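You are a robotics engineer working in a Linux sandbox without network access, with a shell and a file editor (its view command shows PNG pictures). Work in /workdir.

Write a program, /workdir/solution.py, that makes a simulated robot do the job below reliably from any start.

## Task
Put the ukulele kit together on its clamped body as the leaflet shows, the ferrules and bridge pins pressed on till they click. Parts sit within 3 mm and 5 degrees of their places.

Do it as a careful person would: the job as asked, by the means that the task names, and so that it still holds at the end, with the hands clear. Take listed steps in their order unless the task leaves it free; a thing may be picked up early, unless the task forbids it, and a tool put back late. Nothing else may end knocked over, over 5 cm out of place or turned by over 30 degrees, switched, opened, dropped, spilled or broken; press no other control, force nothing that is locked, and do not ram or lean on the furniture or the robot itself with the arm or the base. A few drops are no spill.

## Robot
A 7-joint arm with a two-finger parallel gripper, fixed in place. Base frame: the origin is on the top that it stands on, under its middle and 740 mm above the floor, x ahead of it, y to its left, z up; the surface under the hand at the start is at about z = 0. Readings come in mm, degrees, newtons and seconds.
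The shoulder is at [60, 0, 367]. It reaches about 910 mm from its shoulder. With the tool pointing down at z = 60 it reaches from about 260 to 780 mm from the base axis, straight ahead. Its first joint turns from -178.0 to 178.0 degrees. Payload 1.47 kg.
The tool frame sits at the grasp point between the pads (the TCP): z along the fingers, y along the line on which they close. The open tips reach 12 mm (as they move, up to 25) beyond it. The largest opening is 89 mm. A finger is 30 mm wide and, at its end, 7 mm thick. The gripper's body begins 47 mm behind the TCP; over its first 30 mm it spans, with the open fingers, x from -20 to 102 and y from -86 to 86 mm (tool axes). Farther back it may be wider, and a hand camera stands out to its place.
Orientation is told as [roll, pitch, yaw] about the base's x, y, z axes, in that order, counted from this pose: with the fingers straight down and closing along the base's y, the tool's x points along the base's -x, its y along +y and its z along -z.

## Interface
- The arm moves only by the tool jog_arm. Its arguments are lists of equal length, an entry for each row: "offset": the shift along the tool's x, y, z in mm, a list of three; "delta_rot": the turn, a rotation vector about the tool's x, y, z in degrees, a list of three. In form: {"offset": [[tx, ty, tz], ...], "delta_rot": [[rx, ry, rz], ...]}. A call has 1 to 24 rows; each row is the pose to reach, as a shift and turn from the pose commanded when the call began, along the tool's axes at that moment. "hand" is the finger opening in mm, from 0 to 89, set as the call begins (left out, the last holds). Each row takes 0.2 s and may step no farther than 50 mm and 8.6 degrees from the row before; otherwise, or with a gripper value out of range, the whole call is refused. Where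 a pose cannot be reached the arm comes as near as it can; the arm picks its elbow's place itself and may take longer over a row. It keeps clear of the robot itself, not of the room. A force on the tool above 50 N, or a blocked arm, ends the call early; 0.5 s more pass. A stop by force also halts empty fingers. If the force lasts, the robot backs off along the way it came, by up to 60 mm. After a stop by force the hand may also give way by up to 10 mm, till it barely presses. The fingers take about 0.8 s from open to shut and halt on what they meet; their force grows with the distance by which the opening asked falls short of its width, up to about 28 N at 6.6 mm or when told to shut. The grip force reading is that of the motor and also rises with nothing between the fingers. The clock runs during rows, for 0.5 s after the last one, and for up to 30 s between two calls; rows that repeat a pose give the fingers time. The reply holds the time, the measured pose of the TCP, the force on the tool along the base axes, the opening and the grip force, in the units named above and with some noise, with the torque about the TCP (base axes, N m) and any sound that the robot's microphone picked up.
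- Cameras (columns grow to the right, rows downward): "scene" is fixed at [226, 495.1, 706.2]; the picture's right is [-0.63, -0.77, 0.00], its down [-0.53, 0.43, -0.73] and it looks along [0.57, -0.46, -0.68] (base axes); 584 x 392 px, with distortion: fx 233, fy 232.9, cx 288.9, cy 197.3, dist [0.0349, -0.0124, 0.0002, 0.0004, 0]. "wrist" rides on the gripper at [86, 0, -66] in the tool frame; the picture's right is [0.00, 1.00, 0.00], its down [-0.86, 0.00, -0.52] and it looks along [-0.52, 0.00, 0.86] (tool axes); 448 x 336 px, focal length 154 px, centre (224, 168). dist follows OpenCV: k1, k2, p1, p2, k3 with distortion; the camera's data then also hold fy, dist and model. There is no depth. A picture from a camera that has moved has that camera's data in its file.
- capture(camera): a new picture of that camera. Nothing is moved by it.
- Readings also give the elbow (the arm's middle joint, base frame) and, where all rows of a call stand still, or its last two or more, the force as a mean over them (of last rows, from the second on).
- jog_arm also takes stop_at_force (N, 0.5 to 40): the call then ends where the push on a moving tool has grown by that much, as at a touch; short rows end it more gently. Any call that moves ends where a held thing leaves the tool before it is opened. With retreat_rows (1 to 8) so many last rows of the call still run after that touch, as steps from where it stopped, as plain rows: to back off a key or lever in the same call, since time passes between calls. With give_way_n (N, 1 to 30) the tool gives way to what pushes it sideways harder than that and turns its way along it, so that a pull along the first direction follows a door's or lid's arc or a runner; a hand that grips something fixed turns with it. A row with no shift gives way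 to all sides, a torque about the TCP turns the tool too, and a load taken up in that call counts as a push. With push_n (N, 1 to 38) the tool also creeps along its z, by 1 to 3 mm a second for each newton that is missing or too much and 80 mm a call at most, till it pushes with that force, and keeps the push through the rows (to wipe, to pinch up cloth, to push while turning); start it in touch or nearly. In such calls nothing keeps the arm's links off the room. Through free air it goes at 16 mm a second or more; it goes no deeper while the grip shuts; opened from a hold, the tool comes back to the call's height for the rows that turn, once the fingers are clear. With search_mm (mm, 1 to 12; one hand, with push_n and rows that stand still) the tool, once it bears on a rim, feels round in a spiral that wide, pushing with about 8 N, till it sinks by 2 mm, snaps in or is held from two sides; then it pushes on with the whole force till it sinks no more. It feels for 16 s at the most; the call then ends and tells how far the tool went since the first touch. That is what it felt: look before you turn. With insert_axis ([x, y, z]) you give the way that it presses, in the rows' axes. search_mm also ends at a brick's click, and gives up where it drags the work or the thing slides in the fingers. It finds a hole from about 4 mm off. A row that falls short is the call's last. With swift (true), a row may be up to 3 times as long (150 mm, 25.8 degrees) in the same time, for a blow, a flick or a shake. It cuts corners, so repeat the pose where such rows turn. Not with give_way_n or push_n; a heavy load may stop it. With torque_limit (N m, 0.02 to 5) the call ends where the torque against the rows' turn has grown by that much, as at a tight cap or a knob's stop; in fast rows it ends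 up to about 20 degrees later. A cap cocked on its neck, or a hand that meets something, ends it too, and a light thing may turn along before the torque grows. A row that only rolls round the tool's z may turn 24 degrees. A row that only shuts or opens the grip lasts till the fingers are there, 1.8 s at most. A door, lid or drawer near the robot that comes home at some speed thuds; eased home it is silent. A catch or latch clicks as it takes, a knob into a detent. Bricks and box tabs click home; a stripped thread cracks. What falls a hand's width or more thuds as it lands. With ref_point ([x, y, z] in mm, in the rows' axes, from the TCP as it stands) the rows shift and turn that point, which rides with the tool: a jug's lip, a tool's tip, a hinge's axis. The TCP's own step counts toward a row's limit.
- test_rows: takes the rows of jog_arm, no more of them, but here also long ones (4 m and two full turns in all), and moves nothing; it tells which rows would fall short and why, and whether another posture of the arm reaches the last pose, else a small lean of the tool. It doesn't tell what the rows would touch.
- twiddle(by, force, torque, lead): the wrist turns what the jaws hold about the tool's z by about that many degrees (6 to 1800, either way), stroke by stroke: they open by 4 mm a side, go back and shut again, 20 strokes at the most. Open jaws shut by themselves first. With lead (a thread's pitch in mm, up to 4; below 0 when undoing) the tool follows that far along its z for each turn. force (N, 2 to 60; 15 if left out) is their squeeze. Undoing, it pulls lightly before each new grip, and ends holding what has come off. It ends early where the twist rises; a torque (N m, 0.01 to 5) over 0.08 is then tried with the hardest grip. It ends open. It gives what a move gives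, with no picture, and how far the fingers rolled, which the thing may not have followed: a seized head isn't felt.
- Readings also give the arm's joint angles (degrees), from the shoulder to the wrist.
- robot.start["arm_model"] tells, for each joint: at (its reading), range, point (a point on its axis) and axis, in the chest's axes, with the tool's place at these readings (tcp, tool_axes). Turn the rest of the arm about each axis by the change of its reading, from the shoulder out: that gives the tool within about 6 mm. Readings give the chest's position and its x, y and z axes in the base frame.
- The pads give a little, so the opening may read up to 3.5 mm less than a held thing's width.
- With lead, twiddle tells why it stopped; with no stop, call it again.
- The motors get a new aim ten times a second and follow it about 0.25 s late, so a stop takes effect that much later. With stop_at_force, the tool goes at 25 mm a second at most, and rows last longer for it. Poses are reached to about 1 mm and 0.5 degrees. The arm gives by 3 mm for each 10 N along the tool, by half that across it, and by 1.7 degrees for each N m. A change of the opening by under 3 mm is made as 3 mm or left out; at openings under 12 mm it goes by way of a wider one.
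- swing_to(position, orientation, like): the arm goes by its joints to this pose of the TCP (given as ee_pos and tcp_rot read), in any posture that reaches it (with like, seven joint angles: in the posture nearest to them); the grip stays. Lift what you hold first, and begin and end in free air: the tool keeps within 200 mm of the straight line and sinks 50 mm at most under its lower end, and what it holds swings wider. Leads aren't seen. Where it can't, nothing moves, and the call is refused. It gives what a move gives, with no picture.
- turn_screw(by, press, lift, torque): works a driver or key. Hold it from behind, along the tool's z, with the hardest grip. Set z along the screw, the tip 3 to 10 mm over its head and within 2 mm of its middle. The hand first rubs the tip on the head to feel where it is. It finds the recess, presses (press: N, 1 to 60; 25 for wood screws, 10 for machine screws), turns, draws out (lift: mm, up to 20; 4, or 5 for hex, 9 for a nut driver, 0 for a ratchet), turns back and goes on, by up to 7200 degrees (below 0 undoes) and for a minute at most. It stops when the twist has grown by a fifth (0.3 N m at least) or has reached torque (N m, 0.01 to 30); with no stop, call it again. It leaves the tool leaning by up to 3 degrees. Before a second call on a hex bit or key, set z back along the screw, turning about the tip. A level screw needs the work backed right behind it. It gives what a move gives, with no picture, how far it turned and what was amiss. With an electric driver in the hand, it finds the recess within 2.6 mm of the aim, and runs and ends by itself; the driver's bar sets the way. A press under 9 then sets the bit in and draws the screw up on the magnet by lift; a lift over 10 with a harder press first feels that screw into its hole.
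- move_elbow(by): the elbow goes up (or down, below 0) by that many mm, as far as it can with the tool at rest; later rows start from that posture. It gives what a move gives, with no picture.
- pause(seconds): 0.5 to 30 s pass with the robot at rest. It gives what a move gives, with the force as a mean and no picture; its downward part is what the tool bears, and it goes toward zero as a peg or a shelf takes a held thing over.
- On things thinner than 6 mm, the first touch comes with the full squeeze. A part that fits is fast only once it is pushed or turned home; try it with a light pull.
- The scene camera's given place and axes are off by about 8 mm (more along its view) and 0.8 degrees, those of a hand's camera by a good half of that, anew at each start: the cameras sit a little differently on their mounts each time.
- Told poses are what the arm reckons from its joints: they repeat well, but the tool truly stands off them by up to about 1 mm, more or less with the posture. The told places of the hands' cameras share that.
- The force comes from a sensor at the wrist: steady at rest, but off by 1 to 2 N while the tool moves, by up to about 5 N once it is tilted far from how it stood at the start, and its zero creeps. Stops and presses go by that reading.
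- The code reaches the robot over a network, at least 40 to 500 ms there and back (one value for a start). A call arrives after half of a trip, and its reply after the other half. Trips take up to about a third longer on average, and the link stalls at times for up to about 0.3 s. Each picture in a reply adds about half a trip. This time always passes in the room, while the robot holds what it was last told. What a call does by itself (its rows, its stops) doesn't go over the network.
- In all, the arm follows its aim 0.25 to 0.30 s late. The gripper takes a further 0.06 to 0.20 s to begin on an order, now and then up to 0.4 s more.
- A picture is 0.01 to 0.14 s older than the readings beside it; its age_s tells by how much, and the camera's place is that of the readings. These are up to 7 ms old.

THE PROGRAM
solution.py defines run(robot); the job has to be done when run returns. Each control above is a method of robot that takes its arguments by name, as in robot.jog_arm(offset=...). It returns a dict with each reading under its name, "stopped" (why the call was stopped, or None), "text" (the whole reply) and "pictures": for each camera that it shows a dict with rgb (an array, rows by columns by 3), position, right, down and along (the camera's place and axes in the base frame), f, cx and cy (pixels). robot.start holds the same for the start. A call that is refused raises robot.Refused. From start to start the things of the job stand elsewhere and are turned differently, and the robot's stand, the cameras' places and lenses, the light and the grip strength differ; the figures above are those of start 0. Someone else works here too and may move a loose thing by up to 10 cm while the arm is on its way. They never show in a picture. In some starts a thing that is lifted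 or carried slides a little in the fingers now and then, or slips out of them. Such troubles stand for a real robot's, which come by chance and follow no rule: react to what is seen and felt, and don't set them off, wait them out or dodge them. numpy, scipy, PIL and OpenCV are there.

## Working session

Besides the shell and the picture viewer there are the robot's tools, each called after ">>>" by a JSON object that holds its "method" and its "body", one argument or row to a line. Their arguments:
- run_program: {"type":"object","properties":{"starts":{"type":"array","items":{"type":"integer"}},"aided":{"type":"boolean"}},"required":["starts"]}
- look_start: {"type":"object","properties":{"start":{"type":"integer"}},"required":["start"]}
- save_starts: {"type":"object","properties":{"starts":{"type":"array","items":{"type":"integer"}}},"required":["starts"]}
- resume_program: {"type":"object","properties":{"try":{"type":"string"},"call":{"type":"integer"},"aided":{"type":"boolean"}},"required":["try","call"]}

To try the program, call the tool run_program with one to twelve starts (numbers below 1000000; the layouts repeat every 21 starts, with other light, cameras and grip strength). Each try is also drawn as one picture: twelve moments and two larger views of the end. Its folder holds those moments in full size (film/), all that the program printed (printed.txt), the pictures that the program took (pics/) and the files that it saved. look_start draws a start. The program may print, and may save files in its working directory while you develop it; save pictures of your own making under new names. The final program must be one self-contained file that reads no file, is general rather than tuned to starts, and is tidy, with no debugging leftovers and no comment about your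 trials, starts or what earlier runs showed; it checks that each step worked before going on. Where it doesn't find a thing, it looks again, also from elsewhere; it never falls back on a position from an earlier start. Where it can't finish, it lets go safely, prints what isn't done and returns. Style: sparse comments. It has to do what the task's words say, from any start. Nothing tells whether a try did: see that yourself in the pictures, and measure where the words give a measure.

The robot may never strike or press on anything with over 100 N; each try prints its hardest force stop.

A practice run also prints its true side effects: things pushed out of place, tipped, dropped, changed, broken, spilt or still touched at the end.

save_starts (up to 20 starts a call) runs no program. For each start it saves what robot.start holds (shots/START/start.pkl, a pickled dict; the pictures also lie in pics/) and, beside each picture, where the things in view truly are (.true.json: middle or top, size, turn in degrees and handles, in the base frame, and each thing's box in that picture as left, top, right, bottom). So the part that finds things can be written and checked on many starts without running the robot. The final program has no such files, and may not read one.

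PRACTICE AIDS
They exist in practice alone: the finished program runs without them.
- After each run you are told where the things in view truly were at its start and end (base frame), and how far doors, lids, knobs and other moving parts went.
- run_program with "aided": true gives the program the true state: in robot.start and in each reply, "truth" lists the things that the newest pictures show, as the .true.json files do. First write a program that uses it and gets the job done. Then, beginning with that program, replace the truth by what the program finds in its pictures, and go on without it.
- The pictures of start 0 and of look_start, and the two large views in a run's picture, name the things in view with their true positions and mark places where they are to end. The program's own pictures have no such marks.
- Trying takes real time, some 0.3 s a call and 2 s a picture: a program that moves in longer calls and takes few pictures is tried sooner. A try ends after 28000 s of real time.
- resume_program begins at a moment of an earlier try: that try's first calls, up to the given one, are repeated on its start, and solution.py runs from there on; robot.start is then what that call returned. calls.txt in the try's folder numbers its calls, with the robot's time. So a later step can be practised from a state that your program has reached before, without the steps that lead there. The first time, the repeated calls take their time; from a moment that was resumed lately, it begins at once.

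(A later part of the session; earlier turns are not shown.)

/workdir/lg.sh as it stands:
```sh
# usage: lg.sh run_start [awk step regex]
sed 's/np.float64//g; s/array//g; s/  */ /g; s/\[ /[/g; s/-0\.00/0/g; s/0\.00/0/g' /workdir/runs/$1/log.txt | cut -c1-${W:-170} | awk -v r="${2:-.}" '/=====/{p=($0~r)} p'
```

View /workdir/v/a.png

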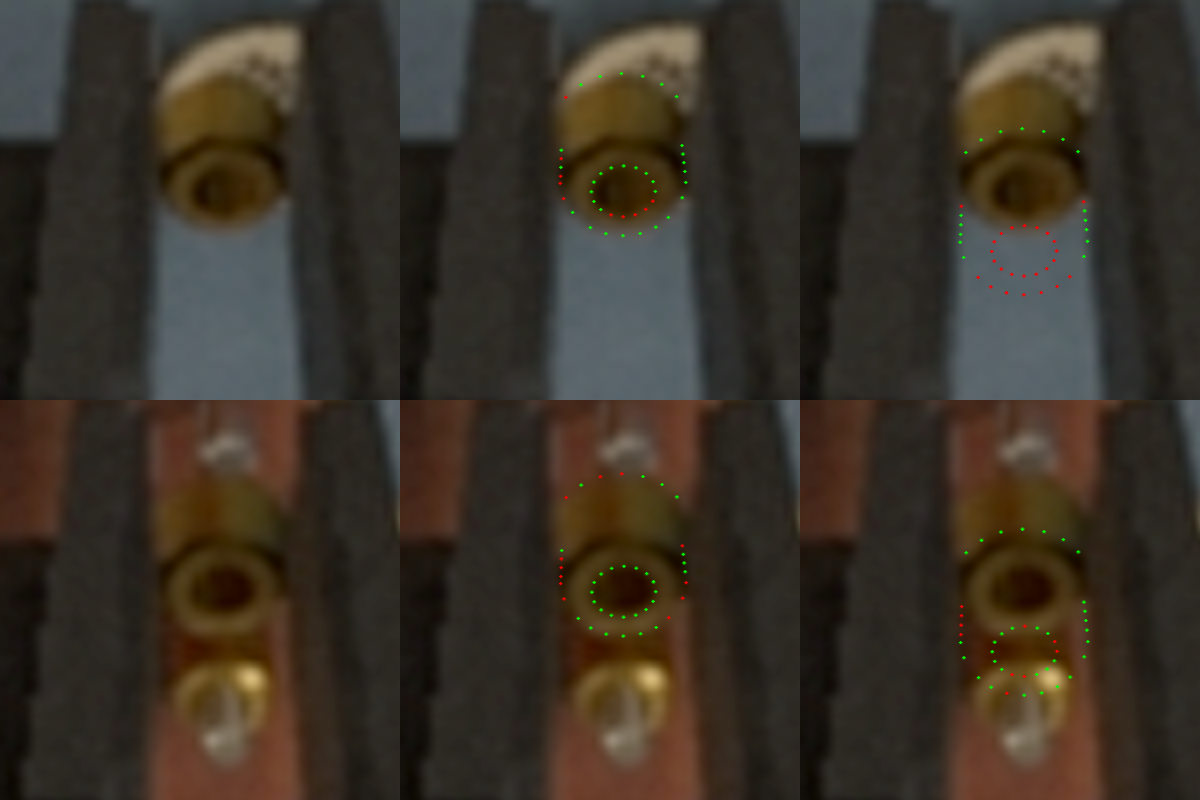

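```bash
cd /workdir; W=170 sh lg.sh 028_start58 '= neck' | grep -v straighten | head -40; for s in 76 77 74 64 66 65 51 52 54 57 58 59; do grep -h "in place neck" runs/028_start$s/log.txt;  grep -h -A12 "= ferrule 1" runs/028_start$s/log.txt | grep socket; done | cut -c1-120
```

```text
===== neck 44.0
spot neck ((1.74), ([507.75, -394.67, 46.94]), -176, 0)
choose 1.88 (-105, 0, 12, 0, 38.7, 0, 0, None) 0 [-35.00 675.00 59.00 39.00 0 0] [-31.00 544.00 79.00 31.00 0 0] 
source 0.94 0.86 594 [-0.47 0.02 -0.31 0 0 0] [508.22 -394.66 46.63]
at [-0.02 0.08 -0.16 -0.10 0.10 0.01] [0.20 -0.20 0.30]
closed 38.7 27.5 [0.20 0 0.50]
in hand 0.9 282 [-0.18 -0.01 0 0.04 0.01 0.05]
in hand 0.94 282 [-0.06 -0.01 -0.05 -0.08 0.04 0.11]
socket 1.0 67 [0.10 0.22 0.38] [-0.07 -0.79 0.18 -0.03 0 -0.06]
settled (0, 0) [-0.01 -0.15 -0.34 -0.31 0.05 0.08]
in hand 0.91 282 [0.90 0.04 0.33 0.20 3.41 -0.20]
down [-0.17 0.31 39.79 0.48 -3.46 0.06] [0.20 0 0.10]
in hand 0.88 280 [1.24 0 0.37 -0.07 4.51 0.15]
down [0.01 -0.27 39.73 -0.28 -4.78 0.06] [-0.10 0 1.10]
in hand 0.84 280 [0.13 -0.03 2.90 -0.16 5.43 0.26]
down [-3.32 -0.89 39.28 -0.40 -5.30 -0.46] [0.10 -0.40 0.20]
in hand 0.85 280 [0.01 0.04 0.01 0.01 0.04 -0.08]
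settled (-1.1, 0) [-1.00 -0.09 -0.31 -0.02 -0.24 -0.09]
in hand 0.86 277 [1.75 -0.01 -2.39 0.09 3.19 -0.08]
down [2.68 -0.06 39.58 0 -3.14 -0.10] [0.20 0.30 0.80]
in hand 0.83 276 [1.20 0.02 0.39 0.04 4.54 -0.04]
down [2.26 0.24 39.55 -0.03 -4.58 0.21] [0 0.60 1.50]
in hand 0.82 280 [0.48 0 1.25 -0.08 4.77 0.09]
down [1.52 0.51 39.54 -0.15 -4.75 -0.05] [-0.60 0.30 2.20]
in hand 0.82 279 [0.12 0.06 -1.27 0.03 0.07 -0.32]
settled (1.1, 0) [0.61 0.41 0.03 -0.11 -0.12 -0.04]
in hand 0.78 280 [0.36 -0.07 0.23 0 2.14 0.26]
down [0.48 0.51 39.50 -0.35 -2.56 -0.01] [-1.20 0.19 2.20]
in hand 0.76 283 [0.91 0.04 0.16 -0.06 5.81 0]
down [-0.26 -0.10 39.43 0.18 -5.37 0.16] [0.70 0.50 0.70]
in hand 0.71 282 [0.16 -0.02 2.08 0.02 4.03 0.16]
down [-2.50 0.27 39.38 -0.16 -4.10 -0.08] [-0.90 0.49 2.40]
in hand 0.75 282 [0.20 0 -1.94 -0.05 0.05 0.11]
settled (0, 1.1) [0.13 -0.65 -0.32 -0.05 -0.05 -0.02]
in hand 0.82 281 [-0.03 -0.05 -0.05 0.03 0.17 -0.01]
down [-0.17 0.44 35.96 0.05 -0.42 0.19] [-1.21 1.59 2.10]
in hand 0.79 281 [-0.02 0.04 -0.06 -0.13 0.76 0.05]
down [-0.21 0.82 29.84 -0.01 -0.78 0] [-0.31 1.10 0.40]
in hand 0.75 281 [-0.08 -0.34 0.03 0.22 0.02 0.04]
down [0.13 0.97 21.83 -0.28 0 -0.23] [-0.11 1.60 0.70]
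in place neck 0.81 42 [-0.01  0.11 -0.08  0.00 -0.01 -0.09] 0
socket 0.89 251 [0.13 0.07 0.15] [ 1.07 -0.92  0.70 -0.01  0.02 -0.06]
in place neck 0.96 54 [-0.37 -0.16  0.09 -0.00  0.00 -0.25] 0
in place neck 0.76 148 [-0.53  0.36  0.23  0.01 -0.02  0.06] 0
socket 0.85 179 [0.11 0.21 0.21] [ 0.01  0.56  0.44  0.13 -0.05 -0.00]
in place neck 0.84 32 [-0.10  0.18 -0.05 -0.00 -0.00  0.02] 0
socket 0.81 145 [0.21 0.20 0.23] [-0.30 -0.28  0.60  0.06 -0.01  0.08]
in place neck 0.8 40 [-0.08  0.20 -0.06 -0.00 -0.01  0.08] 0
socket 0.88 225 [0.22 0.08 0.20] [-0.91 -0.03  0.38 -0.06 -0.01  0.16]
in place neck 1.0 50 [-0.89 -0.28  0.03  0.00 -0.00 -0.55] 0
socket 0.83 179 [0.20 0.19 0.24] [ 0.36  0.00  0.47 -0.04 -0.03 -0.19]
in place neck 0.89 54 [-0.63  0.31  0.06  0.00  0.00 -0.69] 0
socket 0.89 144 [0.22 0.19 0.24] [0.80 0.35 0.63 0.03 0.01 0.15]
in place neck 0.94 48 [-0.78 -0.26  0.04  0.00 -0.00 -0.28] 0
socket 0.88 224 [0.19 0.08 0.20] [ 0.58  0.71  0.52 -0.02 -0.04 -0.23]
in place neck 1.0 50 [-0.78 -0.09  0.05 -0.00  0.00 -0.10] 0
in place neck 0.96 50 [-0.59  0.18  0.05  0.00  0.00 -0.57] 0
socket 0.86 177 [0.14 0.16 0.22] [ 0.44 -0.25  0.43  0.08  0.00 -0.19]
in place neck 0.91 54 [-0.51 -0.61  0.04 -0.00  0.00  0.22] 0
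socket 0.83 234 [0.17 0.07 0.17] [-0.27 -1.94  1.14  0.00 -0.04  0.23]
in place neck 0.96 54 [-0.41 -0.11  0.02  0.00  0.00 -0.28] 0
socket 0.82 228 [0.22 0.08 0.19] [-0.94  0.51  0.38 -0.01 -0.03 -0.09]
```

```bash
cd /workdir; W=170 sh lg.sh 028_start51 '= rosette' | grep -v straighten | head -70; W=200 sh lg.sh 028_start52 '= fretboard' | head -30
```

```text
===== rosette 829.1
spot rosette ((1.89), ([632.70, 272.23, 11.41]), -136, 0)
choose 0.03 (0, 0, 5.2, 0, 53.8, 0, 0, None) 60 [25.00 634.00 28.00 79.00 0 0] [-21.00 261.00 88.00 66.00 0 0] 
 unwind [20.4, -15.2, 0.6, 123.9, 0.3, 71.1, -0.2] [432.90 144.30 380.10]
source 0.93 0.8 120 [0.07 0.09 -0.07 0 0 0] [632.80 272.18 11.34]
at [0.30 -0.03 0.76 0 0.40 0.14] [0 0.10 -0.20]
closed 53.9 25.3 [0.10 0.10 -0.10]
in hand 0.84 50 [-1.17 -0.21 0 0.15 -0.88 -0.15]
in hand 0.88 51 [0.11 0.09 0 0.13 -0.35 -0.13]
socket 0.99 289 [0.10 0.07 0.10] [0.09 0.08 0.23 0.04 0.09 -0.01]
gauge -1.38 [0.10 0.20 0]
settled (0, 0) [0.07 -0.23 -0.20 -0.46 -0.13 -0.24]
down [-0.31 -0.34 4.10 -0.05 -0.06 -0.23] [0.14 0 0.10]
down [-0.31 -0.17 4.10 0.05 -0.07 -0.23] [0.35 -0.21 1.10]
down [-0.19 -0.12 3.90 0.26 0.01 0.08] [0.14 -0.42 0.50]
in hand 0.84 50 [0.30 0.05 0 0.08 0.88 -0.08]
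settled (-1.1, 0) [-0.86 -0.35 0.78 -0.33 0.08 -0.04]
down [0.64 0.11 4.79 -0.15 -0.13 0.06] [0.42 -0.14 0.30]
down [0.82 0.27 3.79 -0.05 -0.24 -0.04] [3.11 0.14 1.90]
down [0.74 0.17 3.79 -0.15 -0.23 -0.04] [3.18 0.21 1.90]
in hand 0.86 50 [-0.15 0.04 0 0.02 -2.00 -0.02]
settled (1.1, 0) [1.24 -0.02 0.40 0.21 0.14 -0.09]
down [-0.21 0.70 4.09 0.21 0.14 -0.09] [0.21 -0.21 0.50]
down [-0.05 0.75 4.30 -0.20 0.07 0.39] [0.70 -0.57 1.30]
down [-0.05 0.75 4.30 -0.20 0.07 0.39] [0.07 -0.21 1.00]
in hand 0.8 50 [0 -0.01 0 0.01 -0.22 -0.01]
settled (0, 1.1) [-0.10 -0.92 -0.30 0.29 -0.15 -0.05]
down [-0.30 0.47 5.20 0.29 -0.15 -0.05] [0.28 0.28 0.30]
down [-0.06 0.51 4.50 0.19 -0.24 0.34] [2.83 2.26 0.20]
down [-0.01 -0.15 5.00 -0.19 0.09 0.22] [0.71 1.98 0.90]
in hand 0.86 50 [-0.04 -0.01 0 -0.03 0.04 0.03]
settled (0, -1.1) [0.15 0.98 -0.18 0.17 0.12 -0.23]
down [0.19 -0.53 4.33 0.17 0.12 -0.23] [0.28 -0.42 -0.10]
down [0.32 -0.47 4.53 -0.17 -0.36 0.26] [0.85 -0.42 1.80]
down [0.27 -0.44 4.43 -0.05 -0.16 0.26] [0 -0.14 0.50]
in hand 0.86 50 [-0.01 0.06 0 -0.03 0.17 0.03]
settled (0, 0) [0.02 -0.20 0.23 -0.18 0.08 -0.19]
down [0 0.21 4.03 0.32 0.13 -0.16] [0.28 -0.14 0.60]
down [-0.07 0.28 4.03 0.32 0.13 -0.16] [0.35 -0.35 0.90]
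down [-0.01 0.40 4.23 -0.08 0.17 -0.18] [0.56 -0.57 1.30]
in hand 0.84 50 [-0.04 0 0 -0.03 0.05 0.03]
settled (-2.2, 0) [-2.16 0.42 -0.15 -0.02 0.11 -0.14]
down [-0.33 -0.67 6.45 -0.02 0.11 -0.14] [0 0 0.30]
down [0.24 -0.25 4.26 -0.02 0.11 -0.14] [0.56 -0.14 0.70]
down [0.16 -0.30 4.36 0.04 -0.39 -0.24] [2.97 0.70 1.60]
down [0.40 -0.25 4.16 0.26 -0.21 -0.03] [0.49 -0.35 0.50]
in hand 0.9 51 [-1.45 0.32 0 0.05 -1.46 -0.05]
settled (2.2, 0) [2.35 -0.27 0.25 0.05 0.08 0.10]
down [0.07 0.06 8.84 0.05 0.08 0.10] [-0.07 0.07 0.30]
down [-0.74 -0.10 5.75 -0.35 0.19 0.18] [-2.27 -1.13 0.90]
down [-0.71 0.04 5.75 -0.35 0.10 0.07] [0.35 -0.49 1.00]
in hand 0.9 52 [1.27 -0.42 0 -0.01 2.87 0.03]
settled (-1.3, 1.5) [-1.49 -1.46 -0.18 0.09 -0.30 -0.07]
down [0.02 0.57 5.42 0.14 0.20 -0.17] [0.49 0.07 0.20]
down [0.23 0.36 5.22 0.14 0.20 -0.17] [2.19 2.05 1.40]
down [0.51 0.54 4.42 0.29 -0.32 0.23] [3.40 3.11 1.90]
in hand 0.9 50 [-0.21 0.08 0 -0.09 -2.65 0.08]
settled (1.3, -1.5) [1.56 1.33 -0.21 -0.47 0.30 -0.25]
down [0.09 -0.04 6.29 0.09 -0.15 0.19] [-0.21 0.07 0.30]
down [-0.19 -0.06 5.29 -0.01 -0.14 0.18] [-0.14 -0.71 0.30]
down [-0.40 0.03 5.19 0.09 -0.15 0.19] [-0.35 -0.35 0.60]
in hand 0.9 50 [0.11 -0.02 0 -0.01 1.87 0.01]
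TROUBLE the rosette would not go in
put down [30 454.00 26.00 54.00 0 2.00] [453.74 224.88 11.15]
spot rosette ((1.9), ([453.94, 225.15, 11.56]), -121, 0)
choose 0.02 (0, 0, 5.2, 180, 53.8, 0, 0, None) 30 [30 454.00 28.00 239.00 0 0] [-21.00 261.00 88.00 246.00 0 0] 
source 0.93 0.94 120 [0.48 -0.18 -0.33 0 0 0] [453.76 224.67 11.23]
at [0.33 -0.26 -0.15 0.20 -0.30 -0.20] [0.20 -0.20 -0.10]
closed 53.9 25.1 [0.10 -0.20 0]
in hand 0.9 50 [1.14 -0.02 0 0 0.47 0]
===== fretboard 532.7
spot fretboard ((1.8), ([233.15, 96.96, 17.52]), -141, 0)
choose 2.3 (-8.6, 0, 4.7, 180, 40, 0, 0, None) 0 [30 205.00 38.00 190 0 -4.00] [2.00 348.00 91.00 223.00 0 -4.00] 
source 0.94 0.93 690 [-0.51 0.21 -0.68 0 0 -0.14] [233.68 97.13 16.83]
at [0.35 0.35 -0.70 0.21 0.20 0.16] [0.10 -0.30 0.40]
 !! 560.3 [] stopped in row 3: the held thing left the tool; the commanded pose is 0.0 [239.6, 102.7, 42.1]
closed 0.0 21.0 [-0.80 -0.10 1.80]
TROUBLE the fingers did not get hold of the fretboard
 straighten 0 [50 -64.00 -58.00 172.00 -42.00 65.00 -81.00] [13.00 -43.00 -10 175.00 5.00 52.00 -117.00]
spot fretboard ((1.69), ([226.17, 108.54, 17.41]), -141, 0)
choose 4.3 (-8.6, 0, 4.7, 180, 40, 0, 0, None) 0 [33.00 206.00 38.00 186.00 0 -4.00] [2.00 348.00 91.00 223.00 0 -4.00] 
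 !! 587.6 [] stopped in row 18: the arm was blocked (arm near the robot's body); th 50.4 [225.6, 107.4, 82.4]
TROUBLE the hand met something on its way
spot fretboard ((1.68), ([225.99, 108.49, 17.74]), -141, 1)
 straighten 0 [49.00 -39.00 44.00 173.00 1.00 54.00 -59.00] [57.00 -35.00 33.00 173.00 -9.00 55.00 -52.00]
spot fretboard ((1.61), ([225.59, 108.37, 17.56]), -141, 0)
choose 4.31 (-8.6, 0, 4.7, 180, 40, 0, 0, None) 0 [33.00 205.00 38.00 186.00 0 -4.00] [2.00 348.00 91.00 223.00 0 -4.00] 
source 0.91 0.9 690 [-0.59 0.48 -0.58 0 0 0.02] [226.35 108.37 16.98]
at [0.25 0.30 0.25 -0.01 -0.10 -0.12] [-0.10 -0.20 0.30]
closed 40.1 28.1 [0 -0.20 1.20]
in hand 0.88 320 [0.15 -0.01 0.05 0.02 0.09 -0.01]
in hand 0.89 320 [0 0.04 0.02 -0.09 -0.06 0.06]
socket 0.86 94 [0.12 0.23 0.42] [0.41 0.71 0.33 0 0 -0.39]
settled (0, 0) [0.01 -0.22 0.27 0.19 -0.27 -0.10]
in hand 0.89 319 [0.06 -0.03 -0.02 -0.44 -0.25 0.45]
down [-0.13 0.32 0.50 0.52 0.08 -0.12] [0 0 0.70]
 push 1.2 0.0 [0.10 0.10] [-1.00 0.10 3.20] 0.0
 push 2.34 0.0 [0.10 0.10] [-0.70 0.90 5.30] 0.0
 push 2.94 0.1 [0 0.10] [-1.10 -0.90 7.60] 0.0
press 6 0.0 -1.09
```

```bash
cd /workdir; W=170 sh lg.sh 028_start54 '= ferrule 1' | grep -v 'straighten\|push' | head -60; W=170 sh lg.sh 028_start54 '= saddle' | grep -v 'straighten\|push' | head -24; W=170 sh lg.sh 028_start64 '= ferrule 2' | grep -v 'straighten\|push' | head -24
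```

```text
===== ferrule 1 157.4
choose 0.51 (0, 0, 6.8, 120, 13.2, 0, 0, None) 150 [-87.00 276.00 41.00 143.00 0 0] [15.00 511.00 86.00 150 0 0] 
source 0.98 0.82 327 [0.20 0.12 0.05 0 0 0.01] [76.56 -302.31 13.08]
item 0.68 88 0.77 [0.09 -0.04 -0.01 0 0 0]
at [0.26 0.43 0.80 0 0 -0.30] [-0.10 -0.20 -0.10]
closed 13.7 24.8 [-0.10 0 -0.10]
 !! short ((4.819214610811226), (1.0454993847443952)) [-35.9, 12.8, 18.0, 142.6, -9.9, 26.3, 42.4] [-0.10 -0.10 0]
 !! 187.6 ['heard: thud'] stopped in row 6: the held thing left the tool; the commanded pose is 0.0 [497.0, 51.3, 120.2]
TROUBLE it slipped out of the fingers
sightings [496.66 51.27 0] [[467.0, -1.0, 4.0], [325.0, -101.0, 70.0], [385.0, -75.0, 13.0], [515.0, 79.0, 13.0], [371.0, -125.0, 13.0]]
make out [462.66 1.27 4.00] 0.52 (False, False, ([463.45, -1.50, 12.50]), -29) []
make out [316.66 -102.73 69.80] 0.27 (False, False, ([318.20, -104.08, 78.29]), 144) []
make out [318.66 -84.73 69.80] 0.31 (False, False, ([319.38, -85.52, 78.31]), -154) []
make out [382.66 -98.73 12.74] 0.19 (False, True, ([379.98, -99.79, 17.74]), 1) []
make out [370.66 -118.73 12.74] 0.26 (False, True, ([371.02, -120.02, 17.74]), -12) []
make out [356.66 -148.73 12.74] 0 None []
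sightings [496.66 51.27 0] [[465.0, -3.0, 4.0], [323.0, -85.0, 70.0], [579.0, 169.0, 4.0], [569.0, 171.0, 13.0], [687.0, 135.0, 31.0]]
make out [320.66 -96.73 69.80] 0.32 (False, False, ([321.55, -94.43, 78.30]), 175) []
make out [316.66 -80.73 69.80] 0.3 (False, False, ([315.87, -81.61, 78.30]), -140) []
make out [306.66 -78.73 69.80] 0.29 (False, False, ([309.09, -76.73, 78.30]), -110) []
 !! short ((3.196766931229944), (0.5889866626501472)) [-70.6, -22.7, -44.2, 178.4, -14.3, 15.2, -59.6] [-0.20 -0.40 -0.60]
sightings [73.10 -275.53 0] [[109.0, -302.0, 17.0], [87.0, -334.0, 17.0], [163.0, -186.0, 13.0], [185.0, -216.0, 13.0], [181.0, -208.0, 13.0]]
make out [99.10 -303.53 17.08] 0 None []
make out [111.10 -291.53 17.08] 0 None []
make out [87.10 -333.53 17.08] 0 None []
make out [157.10 -187.53 12.74] 0 None []
make out [173.10 -209.53 12.74] 0.5 (False, True, ([176.12, -206.21, 17.74]), 8) []
make out [165.10 -185.53 69.80] 0 None []
make out [197.10 -227.53 12.74] 0 None []
make out [187.10 -217.53 12.74] 0.13 (False, False, ([188.36, -216.14, 21.24]), -83) []
make out [171.10 -201.53 12.74] 0.16 (False, False, ([175.24, -203.54, 21.24]), -6) []
sightings [73.10 -275.53 0] [[181.0, -208.0, 13.0], [201.0, -228.0, 13.0], [163.0, -186.0, 13.0], [211.0, -238.0, 13.0], [11.0, -218.0, 17.0]]
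make out [205.10 -233.53 12.74] 0.39 (False, False, ([204.57, -237.99, 21.24]), 53) []
make out [177.10 -209.53 12.74] 0.26 (False, True, ([178.49, -209.57, 17.74]), 11) []
make out [193.10 -217.53 69.80] 0 None []
make out [187.10 -217.53 12.74] 0 None []
make out [197.10 -225.53 12.74] 0 None []
make out [211.10 -235.53 12.74] 0 None []
TROUBLE the ferrule 1 was not found
sightings [496.66 51.27 0] [[465.0, 1.0, 4.0], [673.0, 131.0, 31.0], [495.0, 45.0, 13.0], [385.0, -87.0, 13.0]]
 unwind [0.5, -15.3, 0.1, 124.0, -0.1, 71.1, 0.0] [459.60 4.40 380.60]
make out [460.66 -0.73 4.00] 0.5 (False, False, ([463.89, -2.77, 12.50]), 22) []
make out [468.66 -4.73 4.00] 0.69 (False, True, ([465.34, -1.15, 9.00]), -35) []
choose 4.72 (0, 0, 8.3, 0, 13.2, -6, 0, (-28, 38)) 15 [0 412.00 30 160 0 -28.00] True 
source 0.91 0.68 44 [-0.36 -0.38 0 0 0 0.18] [464.88 -1.39 9.00]
at [-0.01 -0.27 -1.23 0.03 0 0.06] [-0.10 0.10 2.80]
closed 12.9 24.4 [0.40 0.60 0.80]
put down [24.00 620 29.00 126.00 0 38.00] [639.23 247.94 14.56]
make out [639.23 249.94 4.00] 0.71 (False, False, ([639.74, 248.81, 12.51]), 136) []
choose 2.83 (0, 0, 11.8, 180, 13.2, -3, 0, (-16, 34)) 0 [23.00 632.00 29.00 113.00 0 -16.00] True 
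source 0.82 0.69 56 [0.86 -0.32 0 0 0 0.27] [639.33 249.64 12.51]
at [-0.51 0.64 0.55 -0.05 -0.30 -0.19] [0.10 -0.10 -0.10]
floor 0.18 [-0.10 -0.20 0.50]
closed 12.5 25.1 [0.10 -0.10 0]
put down [24.00 623.00 30 126.00 0 34.00] [637.87 247.65 16.57]
make out [639.87 245.65 4.00] 0.76 (True, False, ([638.57, 246.95, 9.01]), -29) []
choose 0.02 (0, 0, 6.8, 30, 13.2, 0, 0, None) 255 [23.00 629.00 28.00 53.00 0 0] [15.00 511.00 86.00 60 0 0] 
 unwind [19.2, -15.4, 1.2, 124.1, 0.2, 71.0, 0.0] [434.40 139.90 380.60]
source 0.8 0.3 88 [-0.36 -0.53 0 0 0 -1.52] [638.43 247.58 9.01]
 !! short ((3.0600289770863083), (0.5000091153978188)) [25.9, 55.1, -3.4, 83.5, 4.7, 41.9, 124.2] [-0.40 -0.50 -0.10]
===== saddle 1663.4
choose 0.34 (0, 0, 6.3, 0, 53.8, -7, 0, None) 0 [-76.00 364.00 41.00 221.00 0 0] [-42.00 238.00 97.00 87.00 0 0] 
source 1.0 0.79 508 [0.08 0.72 -0.52 0 0 -0.04] [76.89 -302.09 13.15]
item 0.98 102 1.0 [-0.13 0.01 0 0.01 0.01 0.03]
at [-0.03 -0.19 -0.03 0.30 -0.10 -0.19] [0.30 -0.10 -0.30]
closed 53.8 24.7 [0.40 -0.30 -0.10]
 !! 1682.5 [] stopped in row 1: the held thing left the tool; the commanded pose is 0.0 [149.8, -352.4, 68.4]
TROUBLE it slipped out of the fingers
sightings [155.14 -356.06 0] [[167.0, -336.0, 20.0], [149.0, -362.0, 20.0], [157.0, -350.0, 20.0], [143.0, -370.0, 20.0], [255.0, -200.0, 79.0]]
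make out [167.14 -336.06 20.45] 0.59 (True, False, ([154.67, -356.55, 28.43]), -35) []
make out [159.14 -348.06 20.45] 0.77 (True, False, ([154.87, -356.11, 28.42]), -35) []
choose 0.34 (0, 0, 6.3, 0, 53.8, -7, 0, None) 0 [-76.00 363.00 44.00 221.00 0 0] [-42.00 238.00 97.00 87.00 0 0] 
source 0.93 0.77 110 [3.07 -0.06 -0.03 0 0 0.07] [157.36 -357.90 28.40]
at [-0.54 0.09 0.42 0.10 0 0] [0.50 -0.10 -0.40]
 !! 1741.0 [] stopped in row 3: the held thing left the tool; the commanded pose is 0.0 [151.9, -354.6, 49.6]
closed 0.0 19.1 [0.60 0.70 1.30]
TROUBLE the fingers did not get hold of the saddle
sightings [157.36 -357.90 0] [[167.0, -336.0, 20.0], [145.0, -370.0, 20.0], [155.0, -354.0, 20.0], [259.0, -194.0, 79.0], [229.0, -186.0, 79.0]]
make out [165.36 -339.90 20.45] 0.65 (True, False, ([158.45, -352.56, 28.42]), -34) []
make out [145.36 -371.90 20.45] 0.61 (True, False, ([161.06, -353.79, 28.41]), -34) []
make out [153.36 -359.90 20.45] 0.61 (True, False, ([161.06, -353.79, 28.42]), -34) []
make out [159.36 -351.90 20.45] 0.61 (True, False, ([161.06, -353.79, 28.42]), -34) []
make out [151.36 -361.90 20.45] 0.67 (True, False, ([158.38, -352.96, 28.42]), -34) []
make out [165.36 -339.90 20.45] 0.67 (True, False, ([158.38, -352.96, 28.42]), -34) []
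===== ferrule 2 269.8
choose 0.01 (0, 0, 6.8, 270, 13.2, 0, 0, None) 180 [-81.00 346.00 41.00 293.00 0 0] [18.00 494.00 86.00 297.00 0 0] 
source 1.0 0.82 325 [0.37 0.46 0.32 0 0 0] [139.81 -346.66 13.40]
item 0.78 87 0.73 [0.16 -0.24 -0.02 0.01 0 0]
at [0.09 0.17 0.41 -0.10 0 -0.35] [0.50 0.30 0.50]
closed 13.7 28.4 [0.40 0.10 1.00]
 !! 298.3 ['heard: thud'] stopped in row 7: the held thing left the tool; the commanded pose is 0.0 [257.6, -263.7, 120.6]
TROUBLE it slipped out of the fingers
sightings [257.52 -263.65 0] [[192.0, -304.0, 4.0], [306.0, -212.0, 13.0], [298.0, -220.0, 13.0], [236.0, -256.0, 13.0], [316.0, -200.0, 13.0]]
make out [191.52 -305.65 4.00] 0.71 (True, False, ([191.02, -303.28, 9.00]), 1) []
choose 0.01 (0, 0, 6.8, 150, 13.2, 0, 0, None) 135 [-67.00 330 28.00 172.00 0 0] [18.00 494.00 86.00 177.00 0 0] 
source 0.75 0.66 87 [0.23 0.23 0 0 0 -0.86] [190.70 -303.29 9.00]
at [0.76 0.32 -2.57 -0.10 0 -0.12] [0 0.70 1.10]
TROUBLE the fingers met something on the way to the ferrule 2
make out [192.70 -305.29 4.00] 0.74 (True, False, ([190.97, -303.56, 9.00]), 27) []
choose 0.02 (0, 0, 6.8, 210, 13.2, 0, 0, None) 120 [-67.00 331.00 28.00 244.00 0 0] [18.00 494.00 86.00 237.00 0 0] 
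source 0.67 0.67 88 [0.21 -0.08 0 0 0 17.91] [190.83 -303.37 9.00]
at [-0.13 0.13 0.23 0 -0.20 -0.15] [0.20 0.40 0.70]
closed 13.3 28.1 [0.60 0.30 1.10]
in hand 0.74 31 [-0.18 0.04 0 0 -0.14 0]
in hand 0.65 31 [-0.04 0 0 0 -0.13 0]
socket 0.84 173 [0.21 0.18 0.26] [-0.52 -0.34 0.64 -0.02 -0.03 0.09]
gauge 0.16 [0.60 0.10 0.80]
settled (0, 0) [0.36 0.44 0.20 0.19 -0.07 0.25]
```

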